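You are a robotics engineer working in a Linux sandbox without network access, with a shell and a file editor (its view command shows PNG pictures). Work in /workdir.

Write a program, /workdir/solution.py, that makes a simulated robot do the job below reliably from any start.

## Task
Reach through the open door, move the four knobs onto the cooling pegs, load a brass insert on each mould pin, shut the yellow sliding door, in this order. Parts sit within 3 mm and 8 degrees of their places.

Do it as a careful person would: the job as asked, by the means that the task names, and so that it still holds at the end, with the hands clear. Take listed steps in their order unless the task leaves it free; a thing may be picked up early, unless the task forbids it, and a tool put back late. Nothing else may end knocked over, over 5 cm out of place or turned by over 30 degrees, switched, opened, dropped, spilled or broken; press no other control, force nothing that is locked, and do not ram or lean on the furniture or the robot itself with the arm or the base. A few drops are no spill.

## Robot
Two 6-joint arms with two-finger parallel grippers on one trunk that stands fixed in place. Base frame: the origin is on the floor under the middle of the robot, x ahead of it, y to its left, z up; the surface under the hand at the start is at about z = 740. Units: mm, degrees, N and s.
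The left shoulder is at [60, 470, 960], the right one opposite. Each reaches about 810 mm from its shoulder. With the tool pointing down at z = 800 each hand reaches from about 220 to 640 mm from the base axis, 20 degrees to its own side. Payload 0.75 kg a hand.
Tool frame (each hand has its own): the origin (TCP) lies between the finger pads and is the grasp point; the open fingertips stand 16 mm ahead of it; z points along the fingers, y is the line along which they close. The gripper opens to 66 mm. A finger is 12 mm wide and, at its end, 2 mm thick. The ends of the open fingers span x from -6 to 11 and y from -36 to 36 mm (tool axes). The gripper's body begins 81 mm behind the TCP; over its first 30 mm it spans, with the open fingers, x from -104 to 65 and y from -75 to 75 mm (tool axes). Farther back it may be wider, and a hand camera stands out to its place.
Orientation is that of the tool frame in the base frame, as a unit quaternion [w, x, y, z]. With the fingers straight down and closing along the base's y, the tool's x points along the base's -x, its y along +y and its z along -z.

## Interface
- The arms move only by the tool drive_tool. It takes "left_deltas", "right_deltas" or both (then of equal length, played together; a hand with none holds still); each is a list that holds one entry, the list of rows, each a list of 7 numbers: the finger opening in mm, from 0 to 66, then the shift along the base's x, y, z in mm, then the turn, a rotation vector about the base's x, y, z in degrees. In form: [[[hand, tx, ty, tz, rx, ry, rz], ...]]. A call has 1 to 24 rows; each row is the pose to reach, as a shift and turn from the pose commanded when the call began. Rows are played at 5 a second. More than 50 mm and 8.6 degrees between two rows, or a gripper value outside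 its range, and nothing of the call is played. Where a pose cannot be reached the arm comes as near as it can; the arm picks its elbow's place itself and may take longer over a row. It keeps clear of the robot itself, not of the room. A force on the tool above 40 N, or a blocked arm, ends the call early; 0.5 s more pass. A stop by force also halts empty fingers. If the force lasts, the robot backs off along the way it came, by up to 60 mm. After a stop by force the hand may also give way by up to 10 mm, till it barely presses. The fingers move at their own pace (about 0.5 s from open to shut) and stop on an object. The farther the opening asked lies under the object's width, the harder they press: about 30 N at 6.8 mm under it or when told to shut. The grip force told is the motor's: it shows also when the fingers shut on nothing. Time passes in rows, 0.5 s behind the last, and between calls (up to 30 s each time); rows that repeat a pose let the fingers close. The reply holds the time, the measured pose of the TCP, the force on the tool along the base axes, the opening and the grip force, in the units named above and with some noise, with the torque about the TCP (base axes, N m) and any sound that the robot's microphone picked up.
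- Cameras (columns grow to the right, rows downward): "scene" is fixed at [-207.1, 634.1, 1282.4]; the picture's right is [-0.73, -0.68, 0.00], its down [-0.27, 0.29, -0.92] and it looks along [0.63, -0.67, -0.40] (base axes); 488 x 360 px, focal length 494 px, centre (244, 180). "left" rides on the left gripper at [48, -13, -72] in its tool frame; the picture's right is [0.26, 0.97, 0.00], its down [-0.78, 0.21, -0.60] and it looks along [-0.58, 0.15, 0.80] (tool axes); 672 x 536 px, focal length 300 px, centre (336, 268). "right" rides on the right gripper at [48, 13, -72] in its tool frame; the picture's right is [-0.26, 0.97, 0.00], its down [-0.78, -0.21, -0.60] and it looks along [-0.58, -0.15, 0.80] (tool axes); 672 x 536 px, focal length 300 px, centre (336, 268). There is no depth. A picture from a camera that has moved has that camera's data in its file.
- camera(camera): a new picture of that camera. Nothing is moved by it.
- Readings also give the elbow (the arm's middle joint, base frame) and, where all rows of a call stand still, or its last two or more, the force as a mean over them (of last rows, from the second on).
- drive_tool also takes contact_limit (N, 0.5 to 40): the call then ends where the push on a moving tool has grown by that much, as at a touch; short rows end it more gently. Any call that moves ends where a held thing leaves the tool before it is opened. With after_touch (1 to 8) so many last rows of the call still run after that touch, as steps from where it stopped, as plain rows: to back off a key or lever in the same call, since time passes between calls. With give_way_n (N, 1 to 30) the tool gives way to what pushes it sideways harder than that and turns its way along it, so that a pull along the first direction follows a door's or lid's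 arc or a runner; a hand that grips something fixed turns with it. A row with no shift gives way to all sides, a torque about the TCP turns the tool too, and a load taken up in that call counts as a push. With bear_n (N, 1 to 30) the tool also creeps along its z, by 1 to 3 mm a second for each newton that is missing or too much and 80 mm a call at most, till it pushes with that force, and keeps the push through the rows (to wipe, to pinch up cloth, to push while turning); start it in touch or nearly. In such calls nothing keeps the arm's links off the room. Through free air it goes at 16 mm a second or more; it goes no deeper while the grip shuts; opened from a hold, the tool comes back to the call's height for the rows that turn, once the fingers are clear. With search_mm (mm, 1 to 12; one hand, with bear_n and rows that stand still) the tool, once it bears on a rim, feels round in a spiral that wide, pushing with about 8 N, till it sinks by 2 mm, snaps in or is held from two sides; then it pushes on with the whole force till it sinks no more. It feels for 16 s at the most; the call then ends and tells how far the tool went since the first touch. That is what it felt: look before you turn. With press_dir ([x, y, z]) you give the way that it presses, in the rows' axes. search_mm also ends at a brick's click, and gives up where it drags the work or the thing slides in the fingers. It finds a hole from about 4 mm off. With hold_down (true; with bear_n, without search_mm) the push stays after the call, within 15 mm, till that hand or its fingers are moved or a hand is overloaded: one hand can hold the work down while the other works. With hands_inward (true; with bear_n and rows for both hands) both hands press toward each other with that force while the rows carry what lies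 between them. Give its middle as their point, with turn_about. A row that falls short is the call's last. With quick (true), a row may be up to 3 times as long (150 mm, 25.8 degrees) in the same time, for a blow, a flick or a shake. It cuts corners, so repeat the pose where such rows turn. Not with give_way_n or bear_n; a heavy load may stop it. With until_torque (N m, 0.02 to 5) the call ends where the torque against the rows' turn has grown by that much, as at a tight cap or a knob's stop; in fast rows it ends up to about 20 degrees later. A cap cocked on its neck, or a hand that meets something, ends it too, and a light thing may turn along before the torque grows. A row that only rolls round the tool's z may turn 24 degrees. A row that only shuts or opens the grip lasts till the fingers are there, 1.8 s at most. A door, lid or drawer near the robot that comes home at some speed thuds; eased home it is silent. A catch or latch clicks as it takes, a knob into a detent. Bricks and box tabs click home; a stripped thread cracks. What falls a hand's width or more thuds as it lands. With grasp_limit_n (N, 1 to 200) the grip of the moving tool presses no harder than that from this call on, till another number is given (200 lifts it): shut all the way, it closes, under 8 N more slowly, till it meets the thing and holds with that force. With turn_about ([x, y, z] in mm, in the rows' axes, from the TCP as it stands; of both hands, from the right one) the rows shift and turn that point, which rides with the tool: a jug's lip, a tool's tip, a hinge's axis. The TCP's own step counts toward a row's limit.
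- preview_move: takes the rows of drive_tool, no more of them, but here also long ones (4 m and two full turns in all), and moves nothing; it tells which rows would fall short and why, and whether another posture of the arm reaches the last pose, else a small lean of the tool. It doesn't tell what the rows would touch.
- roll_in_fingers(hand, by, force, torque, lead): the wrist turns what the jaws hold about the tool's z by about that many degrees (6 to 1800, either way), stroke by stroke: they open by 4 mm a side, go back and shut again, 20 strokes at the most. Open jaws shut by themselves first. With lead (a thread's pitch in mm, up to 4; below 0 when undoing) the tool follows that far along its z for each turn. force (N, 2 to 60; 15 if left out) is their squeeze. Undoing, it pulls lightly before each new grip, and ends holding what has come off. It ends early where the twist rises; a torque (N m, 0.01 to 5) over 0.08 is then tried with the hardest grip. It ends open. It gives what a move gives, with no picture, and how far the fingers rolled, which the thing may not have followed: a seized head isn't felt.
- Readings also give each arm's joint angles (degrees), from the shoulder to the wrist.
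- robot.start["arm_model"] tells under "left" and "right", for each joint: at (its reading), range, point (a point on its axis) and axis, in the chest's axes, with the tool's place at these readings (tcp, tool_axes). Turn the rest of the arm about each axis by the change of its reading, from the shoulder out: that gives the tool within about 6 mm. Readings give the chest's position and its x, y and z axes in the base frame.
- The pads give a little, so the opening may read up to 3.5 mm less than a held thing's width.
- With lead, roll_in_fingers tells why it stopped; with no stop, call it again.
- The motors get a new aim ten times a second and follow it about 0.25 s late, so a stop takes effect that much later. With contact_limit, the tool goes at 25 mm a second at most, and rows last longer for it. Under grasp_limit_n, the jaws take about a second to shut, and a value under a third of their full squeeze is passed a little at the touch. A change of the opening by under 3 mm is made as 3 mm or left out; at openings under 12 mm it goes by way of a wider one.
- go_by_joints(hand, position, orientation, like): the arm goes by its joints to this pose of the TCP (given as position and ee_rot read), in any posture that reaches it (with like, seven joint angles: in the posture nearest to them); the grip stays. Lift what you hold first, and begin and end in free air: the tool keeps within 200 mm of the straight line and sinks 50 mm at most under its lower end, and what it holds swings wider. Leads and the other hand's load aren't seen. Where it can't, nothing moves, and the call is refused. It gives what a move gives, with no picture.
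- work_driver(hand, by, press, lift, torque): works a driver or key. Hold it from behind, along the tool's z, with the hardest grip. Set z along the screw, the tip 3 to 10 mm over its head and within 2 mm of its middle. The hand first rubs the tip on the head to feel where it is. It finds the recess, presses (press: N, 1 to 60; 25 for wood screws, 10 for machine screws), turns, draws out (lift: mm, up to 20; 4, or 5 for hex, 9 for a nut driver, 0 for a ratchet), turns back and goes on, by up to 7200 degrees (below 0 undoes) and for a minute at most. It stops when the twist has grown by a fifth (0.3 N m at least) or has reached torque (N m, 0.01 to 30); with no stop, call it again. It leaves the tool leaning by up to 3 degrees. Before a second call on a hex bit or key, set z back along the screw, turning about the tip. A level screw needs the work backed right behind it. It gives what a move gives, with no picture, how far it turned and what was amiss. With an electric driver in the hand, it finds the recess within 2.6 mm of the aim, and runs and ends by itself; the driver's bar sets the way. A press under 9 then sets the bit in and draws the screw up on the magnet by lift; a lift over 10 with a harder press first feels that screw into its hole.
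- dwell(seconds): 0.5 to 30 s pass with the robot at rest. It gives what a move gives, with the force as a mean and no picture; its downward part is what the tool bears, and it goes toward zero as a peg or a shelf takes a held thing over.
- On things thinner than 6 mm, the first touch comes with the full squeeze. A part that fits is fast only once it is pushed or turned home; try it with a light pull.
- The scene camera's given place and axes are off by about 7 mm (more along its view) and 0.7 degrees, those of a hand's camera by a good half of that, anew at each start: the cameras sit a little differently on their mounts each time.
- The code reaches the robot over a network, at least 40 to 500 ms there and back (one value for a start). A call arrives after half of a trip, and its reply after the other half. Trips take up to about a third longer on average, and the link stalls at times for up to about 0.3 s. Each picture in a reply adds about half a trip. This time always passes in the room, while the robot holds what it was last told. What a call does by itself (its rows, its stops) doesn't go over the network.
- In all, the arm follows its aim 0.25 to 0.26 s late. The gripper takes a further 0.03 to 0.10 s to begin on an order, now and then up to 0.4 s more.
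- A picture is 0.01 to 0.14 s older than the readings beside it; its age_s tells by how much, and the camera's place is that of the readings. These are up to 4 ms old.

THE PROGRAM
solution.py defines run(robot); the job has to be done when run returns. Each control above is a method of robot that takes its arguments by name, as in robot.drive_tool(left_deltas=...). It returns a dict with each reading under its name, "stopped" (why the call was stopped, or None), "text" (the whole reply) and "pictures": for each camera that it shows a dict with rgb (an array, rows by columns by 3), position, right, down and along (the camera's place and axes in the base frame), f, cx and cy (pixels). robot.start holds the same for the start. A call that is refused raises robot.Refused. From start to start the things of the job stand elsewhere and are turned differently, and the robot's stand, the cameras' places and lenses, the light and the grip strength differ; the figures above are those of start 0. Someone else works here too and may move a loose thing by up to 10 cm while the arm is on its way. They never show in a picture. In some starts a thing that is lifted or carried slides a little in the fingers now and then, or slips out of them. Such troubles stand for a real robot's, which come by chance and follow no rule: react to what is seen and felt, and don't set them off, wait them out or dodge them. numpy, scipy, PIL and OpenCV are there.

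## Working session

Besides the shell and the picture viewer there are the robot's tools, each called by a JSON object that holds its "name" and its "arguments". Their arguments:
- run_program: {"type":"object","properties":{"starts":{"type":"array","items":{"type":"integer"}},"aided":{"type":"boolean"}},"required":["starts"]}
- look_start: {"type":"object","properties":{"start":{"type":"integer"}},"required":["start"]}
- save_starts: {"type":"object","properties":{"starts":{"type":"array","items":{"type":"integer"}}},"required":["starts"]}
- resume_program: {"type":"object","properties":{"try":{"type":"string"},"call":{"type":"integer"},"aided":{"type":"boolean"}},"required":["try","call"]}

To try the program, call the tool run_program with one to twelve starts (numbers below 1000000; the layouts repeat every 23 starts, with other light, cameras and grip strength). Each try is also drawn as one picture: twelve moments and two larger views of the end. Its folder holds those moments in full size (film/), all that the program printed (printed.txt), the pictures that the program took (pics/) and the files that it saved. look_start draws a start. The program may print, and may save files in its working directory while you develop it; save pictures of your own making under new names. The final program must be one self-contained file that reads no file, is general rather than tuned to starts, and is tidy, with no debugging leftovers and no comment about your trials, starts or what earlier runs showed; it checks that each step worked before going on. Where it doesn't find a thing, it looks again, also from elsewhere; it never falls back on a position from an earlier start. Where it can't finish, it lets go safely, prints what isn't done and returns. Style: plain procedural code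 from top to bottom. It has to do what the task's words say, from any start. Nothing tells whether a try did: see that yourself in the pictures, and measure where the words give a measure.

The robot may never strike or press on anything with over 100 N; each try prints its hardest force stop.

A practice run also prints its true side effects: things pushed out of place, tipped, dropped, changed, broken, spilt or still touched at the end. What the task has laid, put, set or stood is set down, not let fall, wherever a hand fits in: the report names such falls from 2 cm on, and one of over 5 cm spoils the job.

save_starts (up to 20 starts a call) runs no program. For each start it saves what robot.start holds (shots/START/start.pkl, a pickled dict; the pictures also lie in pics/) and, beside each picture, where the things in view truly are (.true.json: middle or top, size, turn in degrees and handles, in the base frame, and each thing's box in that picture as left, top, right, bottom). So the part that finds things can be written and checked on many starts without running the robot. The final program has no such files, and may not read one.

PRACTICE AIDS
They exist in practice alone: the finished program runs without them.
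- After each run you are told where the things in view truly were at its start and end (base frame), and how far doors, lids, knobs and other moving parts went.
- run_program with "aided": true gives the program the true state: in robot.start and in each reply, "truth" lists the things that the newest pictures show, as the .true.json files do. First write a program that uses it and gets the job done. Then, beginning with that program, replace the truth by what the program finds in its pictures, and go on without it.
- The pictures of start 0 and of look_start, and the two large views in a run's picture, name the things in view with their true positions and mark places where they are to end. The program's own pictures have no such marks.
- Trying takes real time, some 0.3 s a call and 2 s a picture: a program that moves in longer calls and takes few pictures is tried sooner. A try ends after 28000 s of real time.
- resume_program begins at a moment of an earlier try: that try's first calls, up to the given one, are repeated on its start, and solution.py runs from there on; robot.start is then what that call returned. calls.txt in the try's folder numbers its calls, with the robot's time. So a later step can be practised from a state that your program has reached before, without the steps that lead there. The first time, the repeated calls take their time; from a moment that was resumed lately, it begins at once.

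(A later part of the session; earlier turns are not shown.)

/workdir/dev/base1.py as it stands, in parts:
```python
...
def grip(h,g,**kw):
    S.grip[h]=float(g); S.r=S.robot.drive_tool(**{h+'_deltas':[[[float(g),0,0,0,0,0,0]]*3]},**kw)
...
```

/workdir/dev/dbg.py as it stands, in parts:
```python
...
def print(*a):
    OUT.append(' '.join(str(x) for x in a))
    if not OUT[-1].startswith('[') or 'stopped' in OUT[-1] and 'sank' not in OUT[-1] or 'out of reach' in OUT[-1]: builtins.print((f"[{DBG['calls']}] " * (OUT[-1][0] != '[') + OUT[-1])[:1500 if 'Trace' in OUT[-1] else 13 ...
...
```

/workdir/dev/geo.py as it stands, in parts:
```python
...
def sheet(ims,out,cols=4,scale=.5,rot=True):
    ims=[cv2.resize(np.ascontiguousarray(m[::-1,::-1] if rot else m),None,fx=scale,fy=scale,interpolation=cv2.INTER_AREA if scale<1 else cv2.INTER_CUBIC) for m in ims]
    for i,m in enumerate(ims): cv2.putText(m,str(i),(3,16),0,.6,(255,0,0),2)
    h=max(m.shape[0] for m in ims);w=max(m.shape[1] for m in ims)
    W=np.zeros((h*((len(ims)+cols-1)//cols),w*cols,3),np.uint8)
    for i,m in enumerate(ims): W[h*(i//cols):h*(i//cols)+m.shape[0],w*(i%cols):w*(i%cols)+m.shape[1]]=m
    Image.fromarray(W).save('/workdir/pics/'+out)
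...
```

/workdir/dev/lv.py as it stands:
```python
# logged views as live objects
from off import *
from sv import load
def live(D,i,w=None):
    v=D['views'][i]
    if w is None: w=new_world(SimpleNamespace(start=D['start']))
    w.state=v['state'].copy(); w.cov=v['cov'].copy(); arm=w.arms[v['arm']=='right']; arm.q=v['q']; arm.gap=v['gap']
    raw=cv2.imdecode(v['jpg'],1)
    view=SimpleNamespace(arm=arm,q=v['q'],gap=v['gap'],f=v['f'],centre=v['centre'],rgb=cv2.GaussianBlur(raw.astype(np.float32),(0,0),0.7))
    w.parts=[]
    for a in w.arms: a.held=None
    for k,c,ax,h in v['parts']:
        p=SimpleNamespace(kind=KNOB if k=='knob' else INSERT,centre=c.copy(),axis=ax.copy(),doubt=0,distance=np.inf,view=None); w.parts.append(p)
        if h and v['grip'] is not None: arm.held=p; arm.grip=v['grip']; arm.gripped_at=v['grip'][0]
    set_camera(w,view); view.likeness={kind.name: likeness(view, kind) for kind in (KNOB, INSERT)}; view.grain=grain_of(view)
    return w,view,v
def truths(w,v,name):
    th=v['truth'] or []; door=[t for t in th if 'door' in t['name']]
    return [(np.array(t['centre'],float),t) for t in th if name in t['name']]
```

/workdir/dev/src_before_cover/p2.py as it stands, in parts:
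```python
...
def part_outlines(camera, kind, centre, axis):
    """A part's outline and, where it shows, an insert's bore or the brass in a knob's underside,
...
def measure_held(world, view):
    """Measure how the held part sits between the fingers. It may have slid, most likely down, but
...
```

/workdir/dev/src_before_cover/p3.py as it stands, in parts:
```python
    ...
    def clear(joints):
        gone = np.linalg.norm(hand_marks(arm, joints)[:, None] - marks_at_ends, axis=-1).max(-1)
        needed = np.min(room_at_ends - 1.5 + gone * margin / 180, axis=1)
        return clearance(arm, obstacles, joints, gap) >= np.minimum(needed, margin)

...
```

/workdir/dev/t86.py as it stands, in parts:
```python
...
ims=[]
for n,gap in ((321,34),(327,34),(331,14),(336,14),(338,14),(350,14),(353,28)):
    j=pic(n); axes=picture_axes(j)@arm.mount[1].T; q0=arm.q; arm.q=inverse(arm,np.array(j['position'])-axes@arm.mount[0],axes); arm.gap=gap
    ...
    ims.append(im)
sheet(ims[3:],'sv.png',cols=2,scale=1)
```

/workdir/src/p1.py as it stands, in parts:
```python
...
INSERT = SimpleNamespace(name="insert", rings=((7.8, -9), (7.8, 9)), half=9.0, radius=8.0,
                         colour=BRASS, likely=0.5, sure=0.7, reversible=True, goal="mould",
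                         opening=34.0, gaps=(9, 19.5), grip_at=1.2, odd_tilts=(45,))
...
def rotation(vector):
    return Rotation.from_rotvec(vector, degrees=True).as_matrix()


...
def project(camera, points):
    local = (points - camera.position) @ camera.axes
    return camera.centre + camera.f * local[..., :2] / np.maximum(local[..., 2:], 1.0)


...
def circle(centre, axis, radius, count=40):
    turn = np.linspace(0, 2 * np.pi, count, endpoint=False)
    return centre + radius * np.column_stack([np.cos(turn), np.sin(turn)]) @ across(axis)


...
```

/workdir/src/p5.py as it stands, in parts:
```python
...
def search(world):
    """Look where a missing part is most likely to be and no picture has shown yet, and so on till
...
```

View /workdir/pics/sv.png

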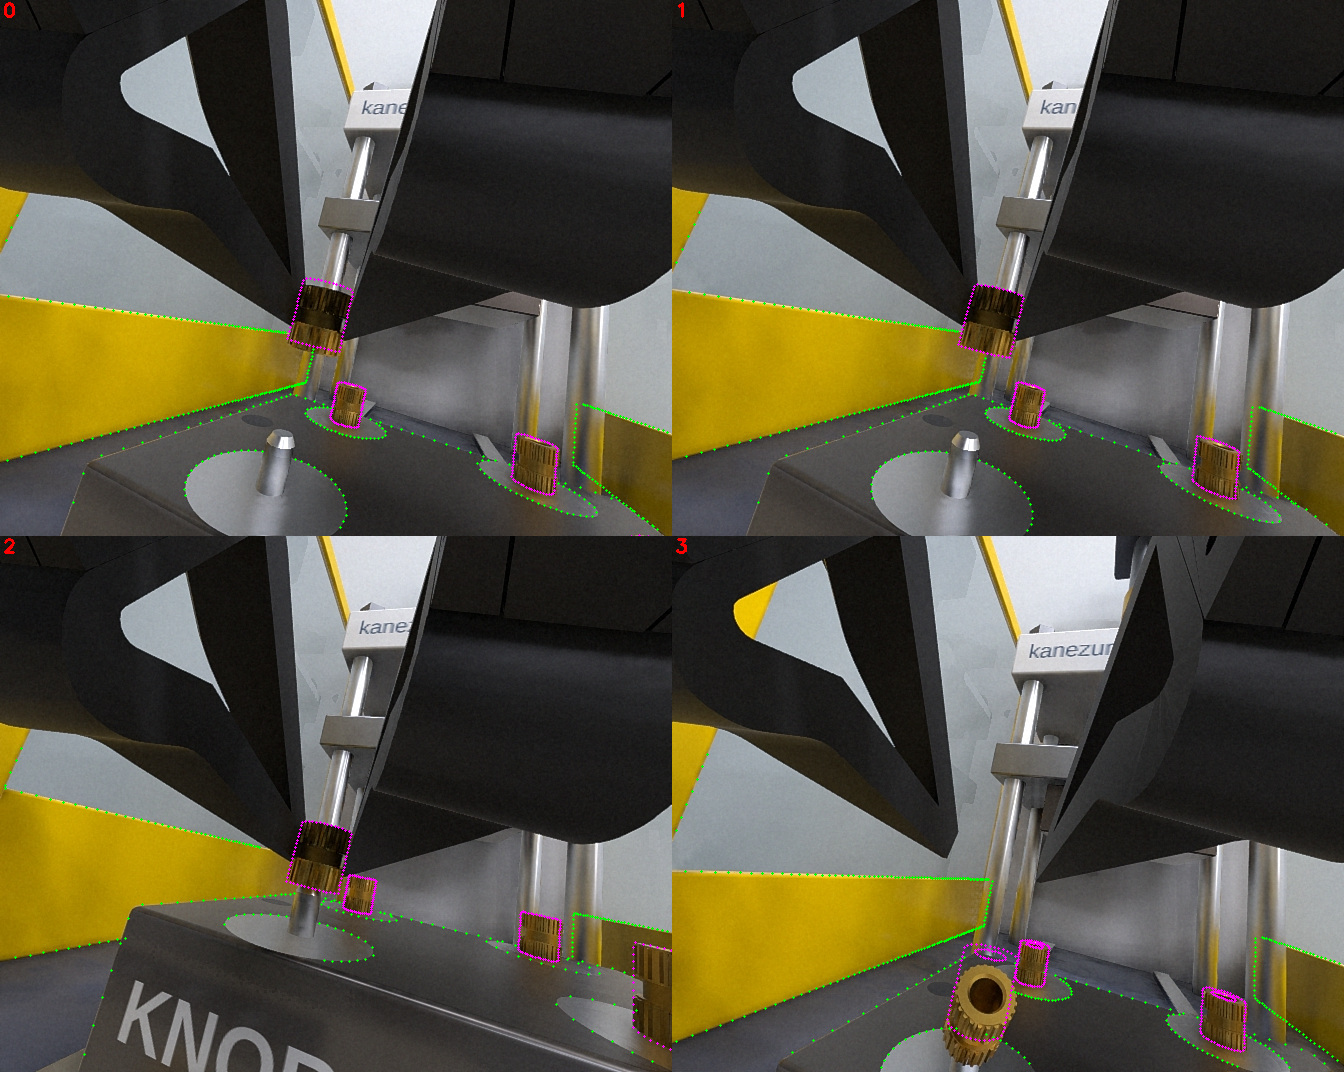

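```bash
cd /workdir/dev; ls; ls ../runs | cut -d_ -f1 | uniq -c | tail -16 | tr '\n' ' '; cat > t87.py <<'E'
# errors of held fits in the logs
import glob,re,numpy as np
rows=[]
for f in sorted(glob.glob('/workdir/runs/0[23]*/log.txt')):
    if int(f.split('/')[-2][:3])<25: continue
    kind=None; prev=None
    for l in open(f):
        if ' job ' in l: kind='knob' if 'knob' in l else 'insert'; prev=None
        m=re.search(r'view (\d+) .*held \[(.*?)\] (\S+) (\S+) score (\S+) shown (\S+)(?: ERR \[(.*?)\])?',l)
        if m:
            g=np.array(m[2].split(),float); e=np.array(m[7].split(),float) if m[7] else np.full(3,np.nan)
            rows.append((f.split('/')[-2],int(m[1]),kind,float(m[5]),0 if prev is None else np.linalg.norm(g-prev),e,g,float(m[3]))); prev=g
for k in ('knob','insert'):
    R=[r for r in rows if r[2]==k]; s=np.array([r[3] for r in R]); print(k,len(R),'score pct',np.percentile(s,[0.2,1,2,5,10,50]).round(2))
    for r in R:
        if r[4]>3.5 or 4<np.linalg.norm(r[5])<25 or r[3]<0.45: print('  ',r[0],r[1],'score',r[3],'jump %.1f'%r[4],'err',r[5],'grip',r[6],r[7])
E
python3 t87.py
```

```text
G.pkl
R31.npy
R32.npy
ba.py
base0.py
base1.py
cams.pkl
cams2.pkl
dbg.py
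dbg_hooks.py
e1.py
e2.py
e3.py
e4.py
e5.py
e6.py
ed.py
final_candidate_1.py
geo.py
kin.py
lastpics.py
lv.py
mont.py
mouldpics.py
off.py
picsheet.py
plot.py
rp.py
src_before_cover
src_hooks
sv.py
t1.py
t10.py
t11.py
t12.py
t13.py
t14.py
t15.py
t16.py
t17.py
t18.py
t19.py
t2.py
t20.py
t21.py
t22.py
t23.py
t24.py
t25.py
t26.py
t27.py
t28.py
t29.py
t3.py
t30.py
t31.py
t32.py
t33.py
t34.py
t35.py
t36.py
t4.py
t40.py
t41.py
t42.py
t43.py
t44.py
t45.py
t46.py
t47.py
t48.py
t49.py
t5.py
t50.py
t51.py
t52.py
t53.py
t54.py
t6.py
t60.py
t61.py
t62.py
t63.py
t64.py
t65.py
t66.py
t67.py
t68.py
t69.py
t7.py
t70.py
t8.py
t80.py
t81.py
t82.py
t83.py
t84.py
t85.py
t86.py
t9.py
verify.py
zv.py
      1 024       6 025       1 026      12 027       1 028      11 029       8 030       1 031       1 032       1 033      12 034       1 035      12 036      12 037      12 038       1 039 knob 1291 score pct [-0.32 -0.07  0.32  0.66  0.77  1.04]
   025_start23 64 score 1.16 jump 0.0 err [-6.1 -1.4 -0.7] grip [ 7.1  0.3 11.2] 47.5
   025_start23 65 score 0.82 jump 0.2 err [-1.2 -1.4  5.9] grip [ 7.   0.2 11.4] 47.0
   025_start23 66 score 0.84 jump 0.5 err [-1.1 -1.9  5. ] grip [ 7.1  0.6 11.6] 46.7
   025_start26 19 score 1.36 jump 0.1 err [-1.1  4.6  0.7] grip [ 5.5 -0.2  6.5] -9.1
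   025_start26 20 score 1.4 jump 0.2 err [-2.2  3.5  0.9] grip [ 5.4 -0.2  6.7] -8.8
   025_start26 21 score 1.42 jump 0.7 err [-1.4  4.9  0.9] grip [ 4.8 -0.5  6.5] -9.2
   025_start26 30 score 1.13 jump 0.4 err [-5.9  2.   1.5] grip [ 3.7 -0.1  8.3] -28.7
   025_start26 31 score 1.16 jump 0.2 err [-5.3  2.5  1. ] grip [ 3.8 -0.2  8.1] -27.9
   025_start26 32 score 0.99 jump 0.9 err [-5.5  2.8  0.7] grip [ 3.3 -0.6  7.5] -28.5
   025_start26 48 score 1.14 jump 0.1 err [-4.8  1.6  1.1] grip [ 2.2 -0.5  9.1] -12.2
   025_start26 49 score 1.15 jump 0.1 err [-4.8  1.8  0.7] grip [ 2.1 -0.5  9.1] -12.1
   025_start26 50 score 1.08 jump 0.4 err [-4.1  1.7  1.2] grip [ 1.9 -0.4  8.8] -13.9
   026_start32 24 score 0.56 jump 0.0 err [-3.6 -1.5  0.9] grip [ 7.  -0.3  9.5] 42.1
   026_start32 25 score 0.28 jump 1.9 err [-2.9 -1.5  2.3] grip [ 7.1 -0.  11.4] 33.2
   026_start32 33 score 1.06 jump 1.3 err [ 2.5 -2.6  1.9] grip [ 4.6 -0.2  8.4] -20.0
   027_start107 7 score 1.0 jump 0.3 err [-1.4  4.6 -0.2] grip [ 3.4 -1.2  6.8] -4.4
   027_start107 8 score 1.1 jump 0.2 err [-1.7  4.4 -0.6] grip [ 3.4 -1.3  7. ] -4.3
   027_start107 9 score 1.05 jump 0.1 err [-1.6  3.8 -0.1] grip [ 3.4 -1.4  7.1] -4.1
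   027_start107 14 score 0.91 jump 0.3 err [-1.4  4.4  0.2] grip [1.8 0.6 7.8] -24.8
   027_start107 16 score 0.91 jump 0.2 err [-1.3  3.8  0.1] grip [1.4 0.7 8.1] -26.0
   027_start107 21 score 1.02 jump 0.1 err [-5.3  4.3  1.7] grip [ 2.7 -0.3  7.4] -24.7
   027_start107 22 score 1.02 jump 0.1 err [-5.4  4.   1.3] grip [ 2.7 -0.4  7.5] -24.6
   027_start107 23 score 1.15 jump 1.0 err [-4.8  3.6  1.1] grip [ 1.7 -0.5  7.5] -27.3
   027_start107 28 score 0.83 jump 0.3 err [-4.8  4.6  1. ] grip [ 1.1 -0.5  8.5] -34.8
   027_start107 29 score 0.61 jump 0.9 err [-5.1  3.6  0.5] grip [ 1.2 -1.   9.2] -30.8
   027_start107 30 score 0.89 jump 0.2 err [-4.5  4.6  0.8] grip [ 1.2 -0.9  9.4] -31.0
   029_start112 25 score 1.04 jump 0.0 err [-1.3  4.   1.4] grip [ 3.6 -0.1  7.5] 1.6
   029_start118 27 score 1.07 jump 0.2 err [-3.2  2.6  0.4] grip [ 0.3 -0.7  6.6] -12.8
   029_start118 34 score 0.86 jump 0.2 err [-4.3  2.7  1. ] grip [ 1.8 -0.3  8.5] -19.6
   029_start118 35 score 0.95 jump 0.2 err [-4.   2.1  1.3] grip [ 1.7 -0.4  8.6] -19.8
   029_start118 36 score 1.18 jump 0.3 err [-4.1  2.1  1.2] grip [ 1.5 -0.4  8.4] -19.7
   029_start119 8 score 1.15 jump 0.8 err [ 1.3 -4.4  1.2] grip [5.9 0.  5.8] -2.3
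   029_start119 9 score 1.22 jump 0.5 err [ 1.2 -4.5  2.5] grip [6.2 0.1 5.4] -0.6
   029_start119 10 score 1.21 jump 0.5 err [ 1.8 -4.2  2.2] grip [6.5 0.1 5.8] 1.2
   029_start119 17 score 1.07 jump 0.1 err [ 3.9 -2.7  1.2] grip [ 4.  -0.1  7.1] -14.7
   029_start119 18 score 1.12 jump 0.1 err [ 3.8 -2.5  2.2] grip [ 4.  -0.2  7. ] -14.7
   029_start119 19 score 1.27 jump 0.1 err [ 3.4 -1.5  1.9] grip [ 4.  -0.2  6.9] -14.6
   029_start119 31 score 1.18 jump 0.6 err [ 4.7 -3.4  0.9] grip [ 3.5 -0.2  5.7] -19.7
   029_start119 32 score 1.24 jump 0.3 err [ 5.  -2.8  0.9] grip [ 3.6 -0.2  5.4] -20.5
   029_start119 33 score 1.37 jump 0.1 err [ 5.  -2.7  1.7] grip [ 3.7 -0.2  5.4] -20.3
   030_start124 8 score 0.85 jump 0.2 err [-0.6 -3.8  1.4] grip [2.1 0.4 6.6] -25.8
   030_start125 28 score 0.98 jump 0.2 err [ 1.2 -3.6  1.5] grip [ 0.8 -0.3  6.6] -19.1
   030_start125 29 score 1.03 jump 0.1 err [ 1.1 -3.9  1.2] grip [ 0.8 -0.2  6.6] -19.2
   030_start126 49 score 1.02 jump 0.0 err [-4.8 -0.1 -1.8] grip [5.9 0.4 8. ] 45.8
   030_start126 50 score 1.0 jump 0.2 err [-1.2 -1.7  4.1] grip [5.7 0.4 8.1] 45.7
   030_start126 51 score 1.02 jump 0.2 err [-1.  -1.8  4.8] grip [5.8 0.6 8.2] 45.7
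   030_start126 52 score 0.94 jump 0.2 err [-0.9 -1.3  4.8] grip [5.7 0.8 8.3] 45.7
   030_start128 32 score -0.22 jump 0.0 err [17.2 -6.5 -0.6] grip [ 6.7  0.2 10.3] 47.3
   030_start128 33 score -0.39 jump 0.4 err [  1.1   2.6 -19.1] grip [ 6.9  0.6 10.3] 47.1
   030_start128 34 score -0.11 jump 4.9 err [  2.2   5.6 -14.5] grip [11.7  1.1  9.7] 47.7
   030_start128 35 score 0.02 jump 0.9 err [  2.6   5.1 -15. ] grip [11.6  1.9 10. ] 47.6
   030_start128 36 score -0.17 jump 0.1 err [  3.3   5.7 -14.6] grip [11.7  1.9 10. ] 47.6
   030_start128 37 score -0.03 jump 0.3 err [  2.8   5.3 -14.2] grip [11.8  2.   9.7] 46.7
   030_start128 38 score 0.01 jump 0.1 err [  2.6   4.8 -14.2] grip [11.7  2.   9.8] 46.7
   030_start128 39 score -0.02 jump 0.6 err [  2.5   4.8 -14.2] grip [11.9  1.8  9.3] 46.5
   030_start128 40 score -0.07 jump 0.1 err [  2.4   4.8 -13.8] grip [11.8  1.8  9.2] 46.7
   030_start128 41 score -0.02 jump 0.2 err [  2.7   5.1 -14.3] grip [11.7  1.7  9.3] 46.7
   030_start128 42 score -0.07 jump 0.1 err [  2.5   4.2 -13.6] grip [11.7  1.8  9.2] 46.9
   030_start128 43 score -0.05 jump 0.1 err [  3.    4.9 -13.8] grip [11.8  1.9  9.2] 46.8
   030_start128 44 score -0.08 jump 0.1 err [  2.2   4.7 -14.1] grip [11.7  2.   9.2] 47.0
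   030_start128 45 score -0.21 jump 0.2 err [  2.6   6.8 -13.5] grip [11.9  1.9  9.2] 46.9
   030_start128 46 score -0.22 jump 0.5 err [  1.8   6.2 -13.1] grip [11.7  1.5  9.1] 47.1
   030_start128 47 score -0.25 jump 0.4 err [  1.1   5.8 -13.9] grip [11.4  1.3  9. ] 47.4
   030_start128 48 score -0.23 jump 0.3 err [  1.3   5.6 -13.9] grip [11.1  1.2  9.1] 47.2
   030_start128 49 score -0.34 jump 0.4 err [  1.    6.2 -13.4] grip [10.7  1.   9.1] 47.4
   030_start128 50 score -0.3 jump 0.5 err [  1.6   5.9 -14.4] grip [10.3  0.7  9.2] 47.3
   030_start128 51 score -0.36 jump 1.0 err [ -0.4   5.5 -15.6] grip [9.7 0.1 9.8] 47.3
   030_start130 7 score 1.05 jump 4.2 err [-0.2  2.   0.9] grip [5.1 0.4 9.3] -15.5
   030_start130 18 score 1.06 jump 0.1 err [-5.8  2.2  1.8] grip [ 4.3 -0.3  8.4] -25.1
   030_start130 19 score 1.08 jump 0.1 err [-5.7  2.7  1.3] grip [ 4.3 -0.4  8.5] -25.2
   030_start130 20 score 1.1 jump 0.6 err [-5.5  2.   0.9] grip [ 3.7 -0.2  8.6] -27.3
   030_start130 25 score 0.64 jump 0.4 err [-5.   3.5  1.8] grip [ 2.3 -0.6  7.3] -36.6
   030_start130 26 score 0.73 jump 0.1 err [-5.   3.8  1.4] grip [ 2.2 -0.6  7.4] -36.7
   030_start130 27 score 0.6 jump 0.4 err [-5.2  3.9  1.7] grip [ 1.8 -0.6  7.6] -37.9
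   030_start130 33 score 0.97 jump 0.4 err [-3.1  3.5  2.2] grip [ 6.3  0.5 12.1] 45.8
   030_start130 34 score 0.99 jump 0.2 err [-2.6  3.   1.8] grip [ 6.5  0.4 12. ] 45.7
   030_start130 35 score 1.02 jump 0.1 err [-3.3  3.4  2.7] grip [ 6.5  0.3 12.1] 45.4
   034_start131 40 score 0.77 jump 4.8 err [-1.7  0.4  1.3] grip [-2.8 -0.4 10.3] -49.5
   034_start132 56 score 0.44 jump 0.5 err [0.2 1.7 1. ] grip [ 2.6 -0.8 10.9] -56.2
   034_start133 42 score 1.03 jump 0.0 err [ 2.2 -4.5 -1.8] grip [ 6.4 -0.4  9.1] 47.6
   034_start133 43 score 0.65 jump 0.3 err [0.9 1.6 4.8] grip [ 6.5 -0.5  9.4] 47.2
   034_start133 45 score 0.77 jump 0.2 err [0.2 1.4 4. ] grip [ 6.3 -0.8  9.5] 47.4
   034_start135 31 score 0.87 jump 0.4 err [-2.5  1.   3.1] grip [7.  0.4 5. ] 5.8
   034_start135 48 score 0.89 jump 1.2 err [-1.1  3.9  1.1] grip [ 2.3 -0.8  6.1] 4.1
   034_start141 17 score 1.19 jump 0.1 err [-3.2  2.9  1.3] grip [ 3.9 -0.4  6.8] 0.5
   034_start141 24 score 1.12 jump 0.0 err [-4.7  3.7  1.5] grip [ 3.3 -0.5  7.4] -13.2
   034_start141 25 score 1.11 jump 0.2 err [-4.8  3.8  1.7] grip [ 3.4 -0.4  7.2] -13.3
   034_start141 26 score 1.26 jump 0.0 err [-4.5  4.2  1.1] grip [ 3.4 -0.4  7.2] -13.2
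   034_start141 48 score 0.79 jump 0.0 err [1.  4.  0.7] grip [ 4.9 -0.2  9.6] 34.4
   034_start141 57 score 1.04 jump 1.5 err [-7.   3.7 -2.9] grip [ 1.4 -1.1  8.9] -6.0
   034_start141 58 score 0.76 jump 0.2 err [-7.9  4.3 -1.9] grip [ 1.4 -1.3  8.9] -5.8
   034_start141 59 score 0.74 jump 0.0 err [-7.5  4.  -1.6] grip [ 1.4 -1.3  8.9] -5.5
   034_start141 60 score 1.04 jump 0.7 err [-8.7  3.5 -2.3] grip [ 1.5 -1.1  9.6] -5.3
   034_start142 15 score 1.08 jump 0.1 err [ 2.7 -3.8  0.2] grip [ 3.5 -0.6  6.9] -18.3
   034_start142 16 score 1.1 jump 0.2 err [ 2.6 -3.4  0. ] grip [ 3.6 -0.7  6.7] -18.7
   034_start142 17 score 1.28 jump 0.1 err [ 2.  -3.7  0.4] grip [ 3.5 -0.7  6.8] -18.4
   034_start142 34 score 0.87 jump 0.0 err [ 3.9 -2.4  0.4] grip [ 1.2 -0.2  6.6] -35.0
   034_start142 35 score 0.89 jump 0.2 err [ 4.2 -3.1  1.5] grip [ 1.1 -0.1  6.7] -36.4
   034_start142 36 score 1.08 jump 0.3 err [ 4.3 -2.3  1.7] grip [ 0.8 -0.2  6.8] -37.7
   035_start135 6 score 0.14 jump 0.0 err [ 0.6  1.6 34.2] grip [ 2.1 -0.1  7.9] -18.3
   036_start145 102 score 0.22 jump 0.0 err [-0.6 -3.  -4.4] grip [-2.2 -0.6 16.6] -43.0
   036_start145 103 score 0.14 jump 0.3 err [ 5.4  1.1 -3.3] grip [-2.1 -0.9 16.5] -43.2
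   036_start145 104 score 0.23 jump 3.5 err [5.7 1.7 0.4] grip [-4.5 -1.1 13.9] -36.5
   036_start145 105 score 0.25 jump 0.3 err [6.2 1.  1.4] grip [-4.5 -1.4 13.8] -36.2
   036_start147 7 score 0.53 jump 0.3 err [ 0.6 -4.2 -0.2] grip [2.2 0.9 8.3] -32.4
   036_start147 8 score 0.7 jump 0.0 err [ 0.3 -3.8 -1.5] grip [2.2 0.9 8.3] -32.6
   036_start148 84 score 0.33 jump 0.0 err [ 0.5 -1.4  1.2] grip [ 7.8 -0.2  9.6] 35.3
   036_start151 47 score 0.47 jump 0.5 err [-1.1  3.1  2.4] grip [-1.1 -0.6  9.8] -46.1
   036_start153 7 score 1.1 jump 0.2 err [-2.6  3.3  0.7] grip [ 6.  -0.6  6.4] -3.2
   036_start153 9 score 1.19 jump 0.2 err [-1.8  3.9 -0.2] grip [ 6.1 -0.9  6.6] -3.0
   036_start153 18 score 0.98 jump 0.0 err [-2.2  4.2  0.3] grip [3.2 0.3 7.2] -24.9
   036_start153 19 score 1.08 jump 0.1 err [-1.9  4.1  0.8] grip [3.3 0.3 7.2] -25.0
   036_start153 30 score 0.9 jump 0.1 err [-0.6  5.6  0.3] grip [ 6.7 -0.2 13.1] 87.4
   036_start153 31 score 0.77 jump 0.2 err [0.3 5.5 1.1] grip [ 6.8 -0.4 13.2] 86.4
   036_start153 32 score 0.83 jump 0.2 err [-0.2  6.   0.9] grip [ 6.7 -0.5 13.3] 86.1
   036_start153 36 score 1.21 jump 0.0 err [2.1 4.7 1. ] grip [ 5.5  0.4 10.4] 43.9
   036_start153 37 score 0.78 jump 1.7 err [3.5 3.1 0.3] grip [ 5.9  0.4 12.1] 49.8
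   036_start153 44 score 0.74 jump 0.0 err [3.3 2.3 0.4] grip [ 0.6  0.3 11.9] -52.0
   036_start153 45 score 0.84 jump 0.1 err [ 1.   4.1 -0.3] grip [ 0.6  0.2 11.9] -51.2
   036_start153 46 score 1.05 jump 1.9 err [0.1 4.3 1.9] grip [-0.7 -0.  10.5] -49.2
   036_start153 47 score 1.06 jump 0.5 err [1.2 4.6 2.4] grip [-1.  -0.  10.1] -47.8
   036_start153 52 score 1.17 jump 0.2 err [-5.1  2.4  0.3] grip [ 4.6 -0.5  8.6] -9.3
   036_start153 53 score 1.16 jump 0.1 err [-5.3  2.7  0.9] grip [ 4.6 -0.5  8.5] -9.6
   036_start153 54 score 1.33 jump 1.0 err [-5.2  3.6  2.1] grip [ 5.1 -0.3  7.7] -9.9
   036_start153 59 score 1.28 jump 0.0 err [-5.2  2.7  0.3] grip [ 6.1 -0.2 11.1] 78.3
   036_start153 67 score 0.91 jump 0.3 err [-7.2  3.8  1.1] grip [ 7.6 -0.1 11.1] 47.3
   036_start153 68 score 0.88 jump 0.4 err [-6.9  4.2  1.2] grip [ 7.3 -0.2 11.3] 46.8
   036_start153 69 score 1.23 jump 0.8 err [-5.9  5.4  0.7] grip [ 7.6 -0.3 12. ] 54.1
insert 1207 score pct [0.31 0.49 0.54 0.67 0.76 1.16]
   025_start23 111 score 0.53 jump 0.1 err [-3.4  0.   2.7] grip [ 5.2  0.7 14.6] -66.8
   025_start26 70 score 1.25 jump 0.0 err [2.4 4.1 0.1] grip [ 4.8 -0.5 12.4] -40.8
   027_start101 58 score 0.41 jump 0.0 err [ 0.1 -2.   0.3] grip [ 2.9  0.1 10.5] 21.5
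   027_start102 75 score 0.25 jump 0.6 err [-0.8 -0.6  0.4] grip [11.8 -0.5 21.9] -54.6
   027_start107 51 score 0.84 jump 0.0 err [ 4.7  3.4 -0.2] grip [ 4.3  0.4 13.3] -34.7
   027_start108 54 score 1.31 jump 3.5 err [ 0.5 -0.3 -1. ] grip [ 3.1  0.3 14.7] -36.8
   029_start112 63 score 0.84 jump 0.0 err [ 1.9  0.8 -3.9] grip [ 1.2  0.1 16.2] 31.8
   029_start117 45 score 0.44 jump 0.0 err [ 0.1 -0.   1. ] grip [ 1.9  0.1 10.5] 17.9
   029_start119 47 score 1.35 jump 0.0 err [-3.  -3.8 -0.6] grip [ 3.  -0.2 12.1] -26.1
   029_start119 61 score 1.26 jump 0.0 err [-6.8 -3.4  0.5] grip [ 1.4  0.7 14.4] -36.7
   029_start120 96 score 0.31 jump 0.1 err [-0.6 -1.  -0.2] grip [ 5.4 -0.5 18.8] -69.8
   030_start124 91 score 0.49 jump 0.0 err [-0.4 -1.2 -4. ] grip [ 0.4 -0.7 17.6] -71.6
   030_start124 101 score 0.39 jump 0.0 err [nan nan nan] grip [2.5 0.1 9.4] 20.3
   030_start127 89 score 0.32 jump 0.4 err [-0.2 -1.6  3.8] grip [4.2 0.3 9.5] 39.7
   030_start127 90 score 0.7 jump 4.4 err [ 0.6 -0.5  7.6] grip [ 6.5 -0.3  5.8] 36.8
   030_start127 91 score 0.7 jump 1.1 err [ 0.9 -0.7  8.7] grip [ 6.5 -0.5  4.7] 40.6
   030_start127 92 score 0.87 jump 2.4 err [ 1.3  0.1 11.5] grip [ 7.6 -0.8  2.6] 39.8
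   030_start127 93 score 0.88 jump 0.1 err [ 1.9 -0.  11.2] grip [ 7.7 -0.8  2.5] 39.6
   030_start127 94 score 0.86 jump 0.1 err [ 1.2 -0.8 10.9] grip [ 7.8 -0.8  2.5] 39.2
   030_start127 95 score 0.91 jump 0.3 err [ 2.1 -0.3 12.2] grip [ 8.  -0.9  2.3] 38.3
   030_start127 96 score 0.82 jump 0.1 err [ 1.1 -1.  11.9] grip [ 8.  -0.9  2.4] 37.9
   030_start127 97 score 0.84 jump 0.1 err [ 0.8 -0.3 12. ] grip [ 7.9 -0.9  2.5] 38.0
   030_start127 98 score 0.92 jump 0.2 err [ 1.5 -0.4 11.3] grip [ 8.  -0.9  2.7] 36.4
   030_start127 99 score 0.9 jump 0.1 err [ 1.1 -0.5 11.5] grip [ 8.  -0.8  2.7] 36.9
   030_start127 100 score 0.92 jump 0.0 err [ 0.9 -1.2 11.9] grip [ 8.  -0.8  2.7] 37.1
   030_start127 101 score 0.9 jump 0.1 err [ 1.2 -1.1 10.8] grip [ 7.9 -0.8  2.7] 37.3
   030_start127 102 score 0.91 jump 0.1 err [ 1.2 -0.6 11.5] grip [ 7.9 -0.8  2.8] 37.6
   030_start127 103 score 0.93 jump 0.1 err [ 1.  -0.2 11.5] grip [ 7.8 -0.8  2.8] 37.6
   030_start127 104 score 0.84 jump 0.1 err [ 0.4 -0.1 11.5] grip [ 7.9 -0.8  2.9] 37.1
   030_start127 105 score 0.89 jump 0.1 err [ 0.5 -0.2 11.6] grip [ 7.8 -0.8  3. ] 37.3
   030_start127 106 score 0.9 jump 0.1 err [ 0.8 -0.8 11.4] grip [ 7.7 -0.8  3. ] 37.5
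   030_start127 107 score 0.91 jump 0.3 err [ 0.7 -1.5 10.9] grip [ 7.9 -0.8  3.2] 36.1
   030_start127 108 score 0.93 jump 2.3 err [ 0.9 -1.5 12.9] grip [ 8.8 -1.   1.1] 36.8
   030_start127 109 score 0.91 jump 0.2 err [ 0.6 -0.9 13.7] grip [ 8.9 -1.1  1.2] 35.8
   030_start127 110 score 0.89 jump 0.2 err [ 1.  -1.3 12.5] grip [ 8.8 -1.   1.4] 35.7
   030_start127 111 score 0.92 jump 0.3 err [ 0.9 -1.6 12.4] grip [ 8.9 -1.   1.7] 34.6
   030_start127 112 score 0.93 jump 0.5 err [ 0.5 -1.4 13.1] grip [ 9.1 -1.   1.2] 34.6
   030_start127 113 score 0.94 jump 0.1 err [ 0.2 -1.1 12.8] grip [ 9.  -1.   1.3] 34.7
   030_start127 114 score 0.93 jump 0.2 err [ 0.6 -1.8 13.3] grip [ 9.1 -1.   1.1] 34.8
   030_start127 115 score 0.96 jump 0.6 err [ 0.1 -1.  13.8] grip [ 9.5 -1.1  0.6] 34.4
   030_start127 116 score 0.93 jump 0.3 err [ 0.3 -1.5 13.7] grip [ 9.3 -1.1  0.8] 34.8
   030_start127 117 score 0.93 jump 0.2 err [ 0.2 -1.2 14. ] grip [ 9.1 -1.1  0.8] 35.7
   030_start127 118 score 0.91 jump 0.3 err [ 0.6 -1.  12.8] grip [ 9.  -1.   1.1] 35.8
   030_start127 119 score 0.93 jump 0.1 err [ 1.  -0.4 12.7] grip [ 9.  -1.   1.2] 35.6
   030_start127 120 score 0.96 jump 0.1 err [ 0.6 -1.2 12.6] grip [ 8.9 -0.9  1.2] 35.8
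   030_start127 121 score 0.95 jump 0.1 err [ 0.3 -1.1 12.5] grip [ 8.8 -0.9  1.2] 36.2
   030_start127 122 score 0.95 jump 0.2 err [-0.  -0.5 12.4] grip [ 8.8 -0.9  1.4] 35.8
   030_start127 123 score 0.95 jump 0.2 err [ 0.6 -0.9 12.4] grip [ 8.8 -0.9  1.6] 35.7
   030_start127 124 score 0.95 jump 0.1 err [ 0.1 -0.8 12. ] grip [ 8.8 -0.9  1.7] 35.3
   030_start127 125 score 0.95 jump 0.2 err [ 0.1 -1.7 12.7] grip [ 8.7 -0.9  1.9] 34.7
   030_start127 126 score 0.9 jump 0.1 err [-0.1 -2.1 12.8] grip [ 8.8 -0.9  2. ] 34.3
   030_start127 127 score 0.94 jump 0.2 err [ 0.5 -1.1 12.2] grip [ 8.9 -0.8  1.9] 33.7
   030_start127 128 score 0.96 jump 0.0 err [ 0.1 -2.2 12.3] grip [ 8.9 -0.8  1.9] 33.7
   030_start127 129 score 0.97 jump 0.1 err [-0.3 -1.6 12.4] grip [ 8.8 -0.8  1.9] 34.0
   030_start127 130 score 0.96 jump 0.8 err [ 0.5 -1.3 13.5] grip [ 9.2 -0.9  1.2] 33.9
   030_start127 131 score 1.0 jump 0.0 err [ 0.  -2.2 13. ] grip [ 9.2 -0.9  1.2] 33.8
   030_start127 132 score 0.96 jump 0.2 err [-0.4 -1.4 13. ] grip [ 9.2 -0.9  1.4] 33.6
   030_start127 133 score 1.0 jump 0.4 err [-0.3 -1.4 13.4] grip [ 9.3 -0.9  1. ] 33.9
   030_start127 134 score 0.93 jump 0.4 err [ 0.2 -1.4 13.9] grip [ 9.1 -0.9  1.3] 34.0
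   030_start127 135 score 0.94 jump 0.4 err [-0.3 -1.5 13. ] grip [ 8.9 -0.9  1. ] 36.2
   030_start127 136 score 0.99 jump 0.1 err [-0.2 -1.1 12.9] grip [ 8.9 -1.   1.1] 36.3
   030_start127 137 score 0.94 jump 0.1 err [ 0.5 -1.5 13.4] grip [ 8.8 -1.   1.2] 36.4
   030_start127 138 score 0.95 jump 0.3 err [ 0.9 -1.1 13. ] grip [ 8.8 -1.   1.5] 35.5
   030_start127 139 score 0.95 jump 0.1 err [ 0.8 -1.6 13.3] grip [ 8.7 -1.   1.4] 35.8
   030_start127 140 score 0.92 jump 0.1 err [ 0.3 -1.2 13.1] grip [ 8.6 -1.   1.5] 36.1
   030_start127 141 score 0.95 jump 0.1 err [ 0.8 -0.7 12.9] grip [ 8.6 -0.9  1.6] 36.2
   030_start127 142 score 0.93 jump 0.1 err [ 0.4 -0.8 12.6] grip [ 8.5 -0.9  1.7] 36.4
   030_start127 143 score 0.95 jump 0.3 err [ 0.3 -1.2 12.8] grip [ 8.8 -0.9  1.8] 34.2
   030_start127 144 score 0.92 jump 0.1 err [ 0.2 -1.6 12.6] grip [ 8.8 -0.9  1.9] 33.6
   030_start127 145 score 0.96 jump 0.1 err [-0.1 -2.2 12.5] grip [ 8.9 -0.9  1.8] 33.1
   030_start127 146 score 0.93 jump 0.1 err [-0.4 -2.5 12.3] grip [ 8.9 -0.9  1.9] 33.0
   030_start127 147 score 0.94 jump 0.4 err [-0.5 -2.  13.1] grip [ 9.  -0.9  1.5] 33.3
   030_start127 148 score 0.97 jump 0.1 err [-0.  -2.2 13. ] grip [ 9.  -0.8  1.6] 33.2
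   030_start127 149 score 0.94 jump 0.1 err [-0.3 -2.2 13.2] grip [ 9.  -0.8  1.7] 33.5
   030_start127 150 score 0.97 jump 0.0 err [ 0.  -2.3 12.4] grip [ 9.  -0.8  1.7] 33.2
   030_start127 151 score 0.99 jump 0.0 err [ 0.1 -2.4 12.5] grip [ 9.  -0.8  1.7] 33.1
   030_start127 152 score 0.98 jump 0.3 err [ 0.1 -2.2 12.9] grip [ 8.7 -0.8  1.8] 34.3
   030_start127 153 score 0.95 jump 0.2 err [-0.6 -1.2 12.9] grip [ 8.7 -0.7  2. ] 34.0
   030_start127 154 score 0.92 jump 0.0 err [-0.1 -1.  12. ] grip [ 8.7 -0.7  2. ] 34.0
   030_start127 155 score 0.95 jump 0.1 err [-0.1 -1.4 11.6] grip [ 8.7 -0.7  2.1] 33.7
   030_start127 156 score 0.93 jump 0.0 err [-0.1 -1.2 12. ] grip [ 8.7 -0.7  2.1] 33.5
   030_start127 157 score 0.93 jump 0.1 err [-0.  -1.7 11.9] grip [ 8.6 -0.7  2.1] 34.0
   030_start127 158 score 0.97 jump 0.2 err [ 0.1 -1.6 11.6] grip [ 8.6 -0.7  2.3] 33.8
   030_start127 159 score 0.93 jump 0.1 err [-0.4 -1.4 11.5] grip [ 8.6 -0.6  2.3] 33.7
   030_start127 160 score 0.92 jump 0.1 err [-0.9 -2.  11.6] grip [ 8.5 -0.6  2.4] 34.0
   030_start127 161 score 0.93 jump 0.1 err [-0.3 -1.5 11.7] grip [ 8.4 -0.6  2.5] 34.1
   030_start127 162 score 0.92 jump 0.0 err [-0.4 -1.6 11.3] grip [ 8.4 -0.6  2.5] 34.0
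   030_start127 163 score 0.94 jump 2.4 err [-0.2 -1.3 13.7] grip [ 9.7 -0.8  0.5] 32.3
   030_start127 164 score 0.97 jump 0.2 err [-0.6 -2.5 13.7] grip [ 9.6 -0.9  0.7] 32.4
   030_start127 165 score 0.94 jump 0.2 err [-1.  -1.7 14.1] grip [ 9.5 -0.8  0.9] 32.4
   030_start127 166 score 0.97 jump 0.0 err [-0.4 -2.1 13.5] grip [ 9.5 -0.8  0.9] 32.3
   030_start127 167 score 0.96 jump 0.0 err [-0.6 -2.2 13.6] grip [ 9.5 -0.8  0.9] 32.4
   030_start127 168 score 0.96 jump 0.1 err [-1.  -1.8 13.5] grip [ 9.4 -0.8  1. ] 32.7
   030_start127 169 score 0.94 jump 0.1 err [-1.1 -2.1 13.3] grip [ 9.3 -0.8  1.1] 32.8
   030_start127 170 score 0.95 jump 1.1 err [-1.2 -1.6 12. ] grip [ 8.6 -0.7  1.9] 34.3
   030_start127 171 score 0.94 jump 1.5 err [-0.2 -1.5 13.3] grip [ 9.5 -0.9  0.7] 33.2
   030_start127 172 score 0.95 jump 0.1 err [ 0.  -2.  13.2] grip [ 9.4 -0.8  0.7] 33.5
   030_start127 173 score 0.95 jump 0.2 err [-0.4 -1.4 13.2] grip [ 9.4 -0.8  0.9] 33.1
   030_start127 174 score 0.95 jump 0.8 err [-1.1 -1.3 14.2] grip [ 9.8 -0.9  0.2] 32.5
   030_start127 175 score 0.96 jump 0.3 err [-1.1 -1.7 13.9] grip [ 9.7 -0.9  0.5] 32.6
   030_start127 176 score 0.95 jump 0.3 err [-0.5 -1.8 13.6] grip [ 9.5 -0.8  0.7] 32.9
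   030_start127 177 score 0.95 jump 0.1 err [-0.8 -2.  13.5] grip [ 9.4 -0.9  0.7] 33.2
   030_start127 178 score 0.95 jump 0.1 err [-1.  -1.6 13.4] grip [ 9.4 -0.8  0.8] 33.0
   030_start127 179 score 0.95 jump 0.4 err [-0.8 -2.6 13.4] grip [ 9.2 -0.8  1.1] 33.3
   030_start127 180 score 0.96 jump 0.1 err [-0.9 -1.8 12.8] grip [ 9.2 -0.7  1.2] 33.3
   030_start127 181 score 0.96 jump 0.1 err [-0.3 -1.9 12.7] grip [ 9.1 -0.7  1.3] 33.3
   030_start127 182 score 0.97 jump 0.0 err [-0.6 -2.4 12.9] grip [ 9.1 -0.7  1.3] 33.4
   030_start127 183 score 0.98 jump 0.1 err [-0.8 -2.3 12.8] grip [ 9.1 -0.7  1.4] 33.4
   030_start127 184 score 0.95 jump 0.1 err [-1.1 -1.7 13.1] grip [ 9.  -0.7  1.5] 33.6
   030_start127 185 score 0.95 jump 0.1 err [-0.9 -1.5 12.4] grip [ 9.  -0.6  1.5] 33.7
   030_start127 186 score 0.96 jump 0.1 err [-0.8 -2.1 12.6] grip [ 8.9 -0.6  1.6] 33.8
   030_start127 187 score 0.95 jump 0.0 err [-1.  -2.1 12.3] grip [ 8.9 -0.6  1.6] 34.0
   030_start127 188 score 0.94 jump 0.2 err [-0.9 -2.1 12.8] grip [ 8.8 -0.6  1.8] 33.9
   030_start127 189 score 0.94 jump 1.3 err [-1.  -1.7 13.9] grip [ 9.4 -0.7  0.7] 33.8
   030_start127 190 score 0.96 jump 0.3 err [-0.5 -1.2 13.9] grip [ 9.5 -0.8  0.4] 34.2
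   030_start127 191 score 0.95 jump 0.4 err [-0.7 -1.3 13.9] grip [ 9.7 -0.8  0.1] 33.8
   030_start127 192 score 0.98 jump 0.3 err [-1.  -1.3 14.4] grip [ 9.6 -0.8  0.4] 33.2
   030_start127 193 score 0.98 jump 0.1 err [-1.2 -1.5 13.6] grip [ 9.5 -0.8  0.5] 33.2
   030_start127 194 score 0.97 jump 0.2 err [-0.8 -1.4 13.6] grip [ 9.6 -0.8  0.3] 33.3
   030_start127 195 score 1.01 jump 0.2 err [-1.3 -1.8 13.4] grip [ 9.5 -0.8  0.5] 33.1
   030_start127 196 score 1.01 jump 0.4 err [-1.  -2.2 13.6] grip [ 9.7 -0.7  0.2] 33.1
   030_start127 197 score 1.15 jump 12.2 err [-0.6  0.9  1.2] grip [ 3.4  0.4 10.6] 37.9
   030_start130 56 score 0.74 jump 0.0 err [4.2 2.2 0.6] grip [1.9 0.2 9.7] -29.0
   032_start127 4 score 0.23 jump 0.0 err [-3.4 -2.9 10. ] grip [-5.   0.2 11.7] 20.2
   032_start127 5 score 0.98 jump 8.9 err [-0.4  1.3  0.4] grip [ 2.2  0.1 17. ] 28.3
   034_start132 124 score 0.42 jump 0.4 err [-0.4  0.6  1. ] grip [ 6.   0.6 11. ] 34.8
   034_start135 70 score 1.18 jump 0.0 err [0.9 3.9 0.7] grip [ 3.9 -0.4 11.3] -40.8
   034_start139 65 score 0.91 jump 0.0 err [1.4 4.  0.8] grip [ 2.5 -0.  11.5] -27.7
   034_start142 50 score 1.35 jump 0.0 err [-3.9 -3.9 -0.1] grip [ 2.4 -0.5 10.8] -24.5
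   034_start142 64 score 1.17 jump 0.0 err [-6.1 -3.6 -0.1] grip [ 3.4  0.5 12.1] -36.8
   036_start147 94 score 0.36 jump 0.0 err [-0.8 -0.1  0.3] grip [ 6.2 -0.1 12.3] 15.3
   036_start153 83 score 1.3 jump 0.0 err [1.7 3.7 0.3] grip [ 2.3  0.3 11. ] -12.7
   036_start153 90 score 0.83 jump 0.0 err [ 4.3  2.1 -0.4] grip [ 3.5  0.5 11.7] -34.9
   039_start219 62 score 0.42 jump 0.0 err [-1.6 -0.5  0.4] grip [ 4.6  0.7 13.4] -66.3
```

```bash
cd /workdir/dev; cat > t88.py <<'E'
# the held fit of one picture from several first guesses
import sys
src=open('t86.py').read().replace("((321,34),(327,34),(331,14),(336,14),(338,14),(350,14),(353,28))","((321,34),(327,34),(331,14),(336,14))").replace("sheet(ims[3:]","0 and sheet(ims[3:]").replace("print(","(")
exec(src)
rng=np.random.default_rng(0); base=(np.array([4.8,.6,13.6]),arm.grip[1]); _fp=fit_part; F=[]
def fit_part(*a):
    f=_fp(*a); F.append(f); return f
pos,ax=v.camera.tool; ims=[]
for k in range(14):
    arm.grip=base[0]+rng.normal(size=3)*[1,.2,1],rotation([0,rng.normal()*3,0])@base[1]; arm.gripped_at=arm.grip[0]*[1,0,1]; g=arm.grip[0]; F.clear()
    measure_held(w,v); print(g,'->',arm.grip[0],'%.2f'%arm.held.score,' | ',*['%s %.2f'%(np.round((f.centre-pos)@ax,0),f.score) for f in F])
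    if np.linalg.norm(arm.grip[0]-g)>5 or k==0:
        im=cv2.resize(np.ascontiguousarray(j['rgb']),None,fx=3,fy=3,interpolation=cv2.INTER_CUBIC)
        for o in part_outlines(v.camera,INSERT,arm.held.centre,arm.held.axis):
            for p in project(v.camera,o[1])*3: cv2.circle(im,(int(p[0]),int(p[1])),2,(255,0,255),-1)
        ims.append(im[780:1330,750:1200])
sheet(ims[:3],'sv.png',cols=3,scale=1)
E
python3 t88.py
```

```text
[ 4.9  0.6 14.2] -> [ 5.3  0.7 14.5] 0.50  | 
[ 4.3  0.7 14.9] -> [ 5.2  0.8 15.2] 0.51  | 
[ 4.1  0.3 13. ] -> [15.9 -0.8 18.6] 0.31  | 
[ 2.5  0.6 12.4] -> [15.5 -0.5 19.5] 0.30  | 
[ 4.3  0.5 14. ] -> [ 5.5  0.7 14.6] 0.50  | 
[ 4.7  0.9 12.9] -> [ 5.7  0.7 14.1] 0.50  | 
[ 5.7  0.6 12.9] -> [ 5.6  0.6 13.2] 0.46  | 
[ 4.3  0.6 12.6] -> [ 4.   0.4 12.6] 0.15  | 
[ 4.6  0.7 13.8] -> [ 5.4  0.7 14.3] 0.50  | 
[ 4.1  0.6 14.4] -> [ 5.4  0.8 15. ] 0.51  | 
[ 3.5  0.9 14.9] -> [ 4.9  0.9 15.4] 0.52  | 
[ 5.1  0.5 15.1] -> [ 5.3  0.8 15.2] 0.52  | 
[ 6.6  0.9 14. ] -> [ 5.4  0.7 13.7] 0.49  | 
[ 4.8  0.7 12.3] -> [ 5.9  0.6 13.2] 0.47  | 
```

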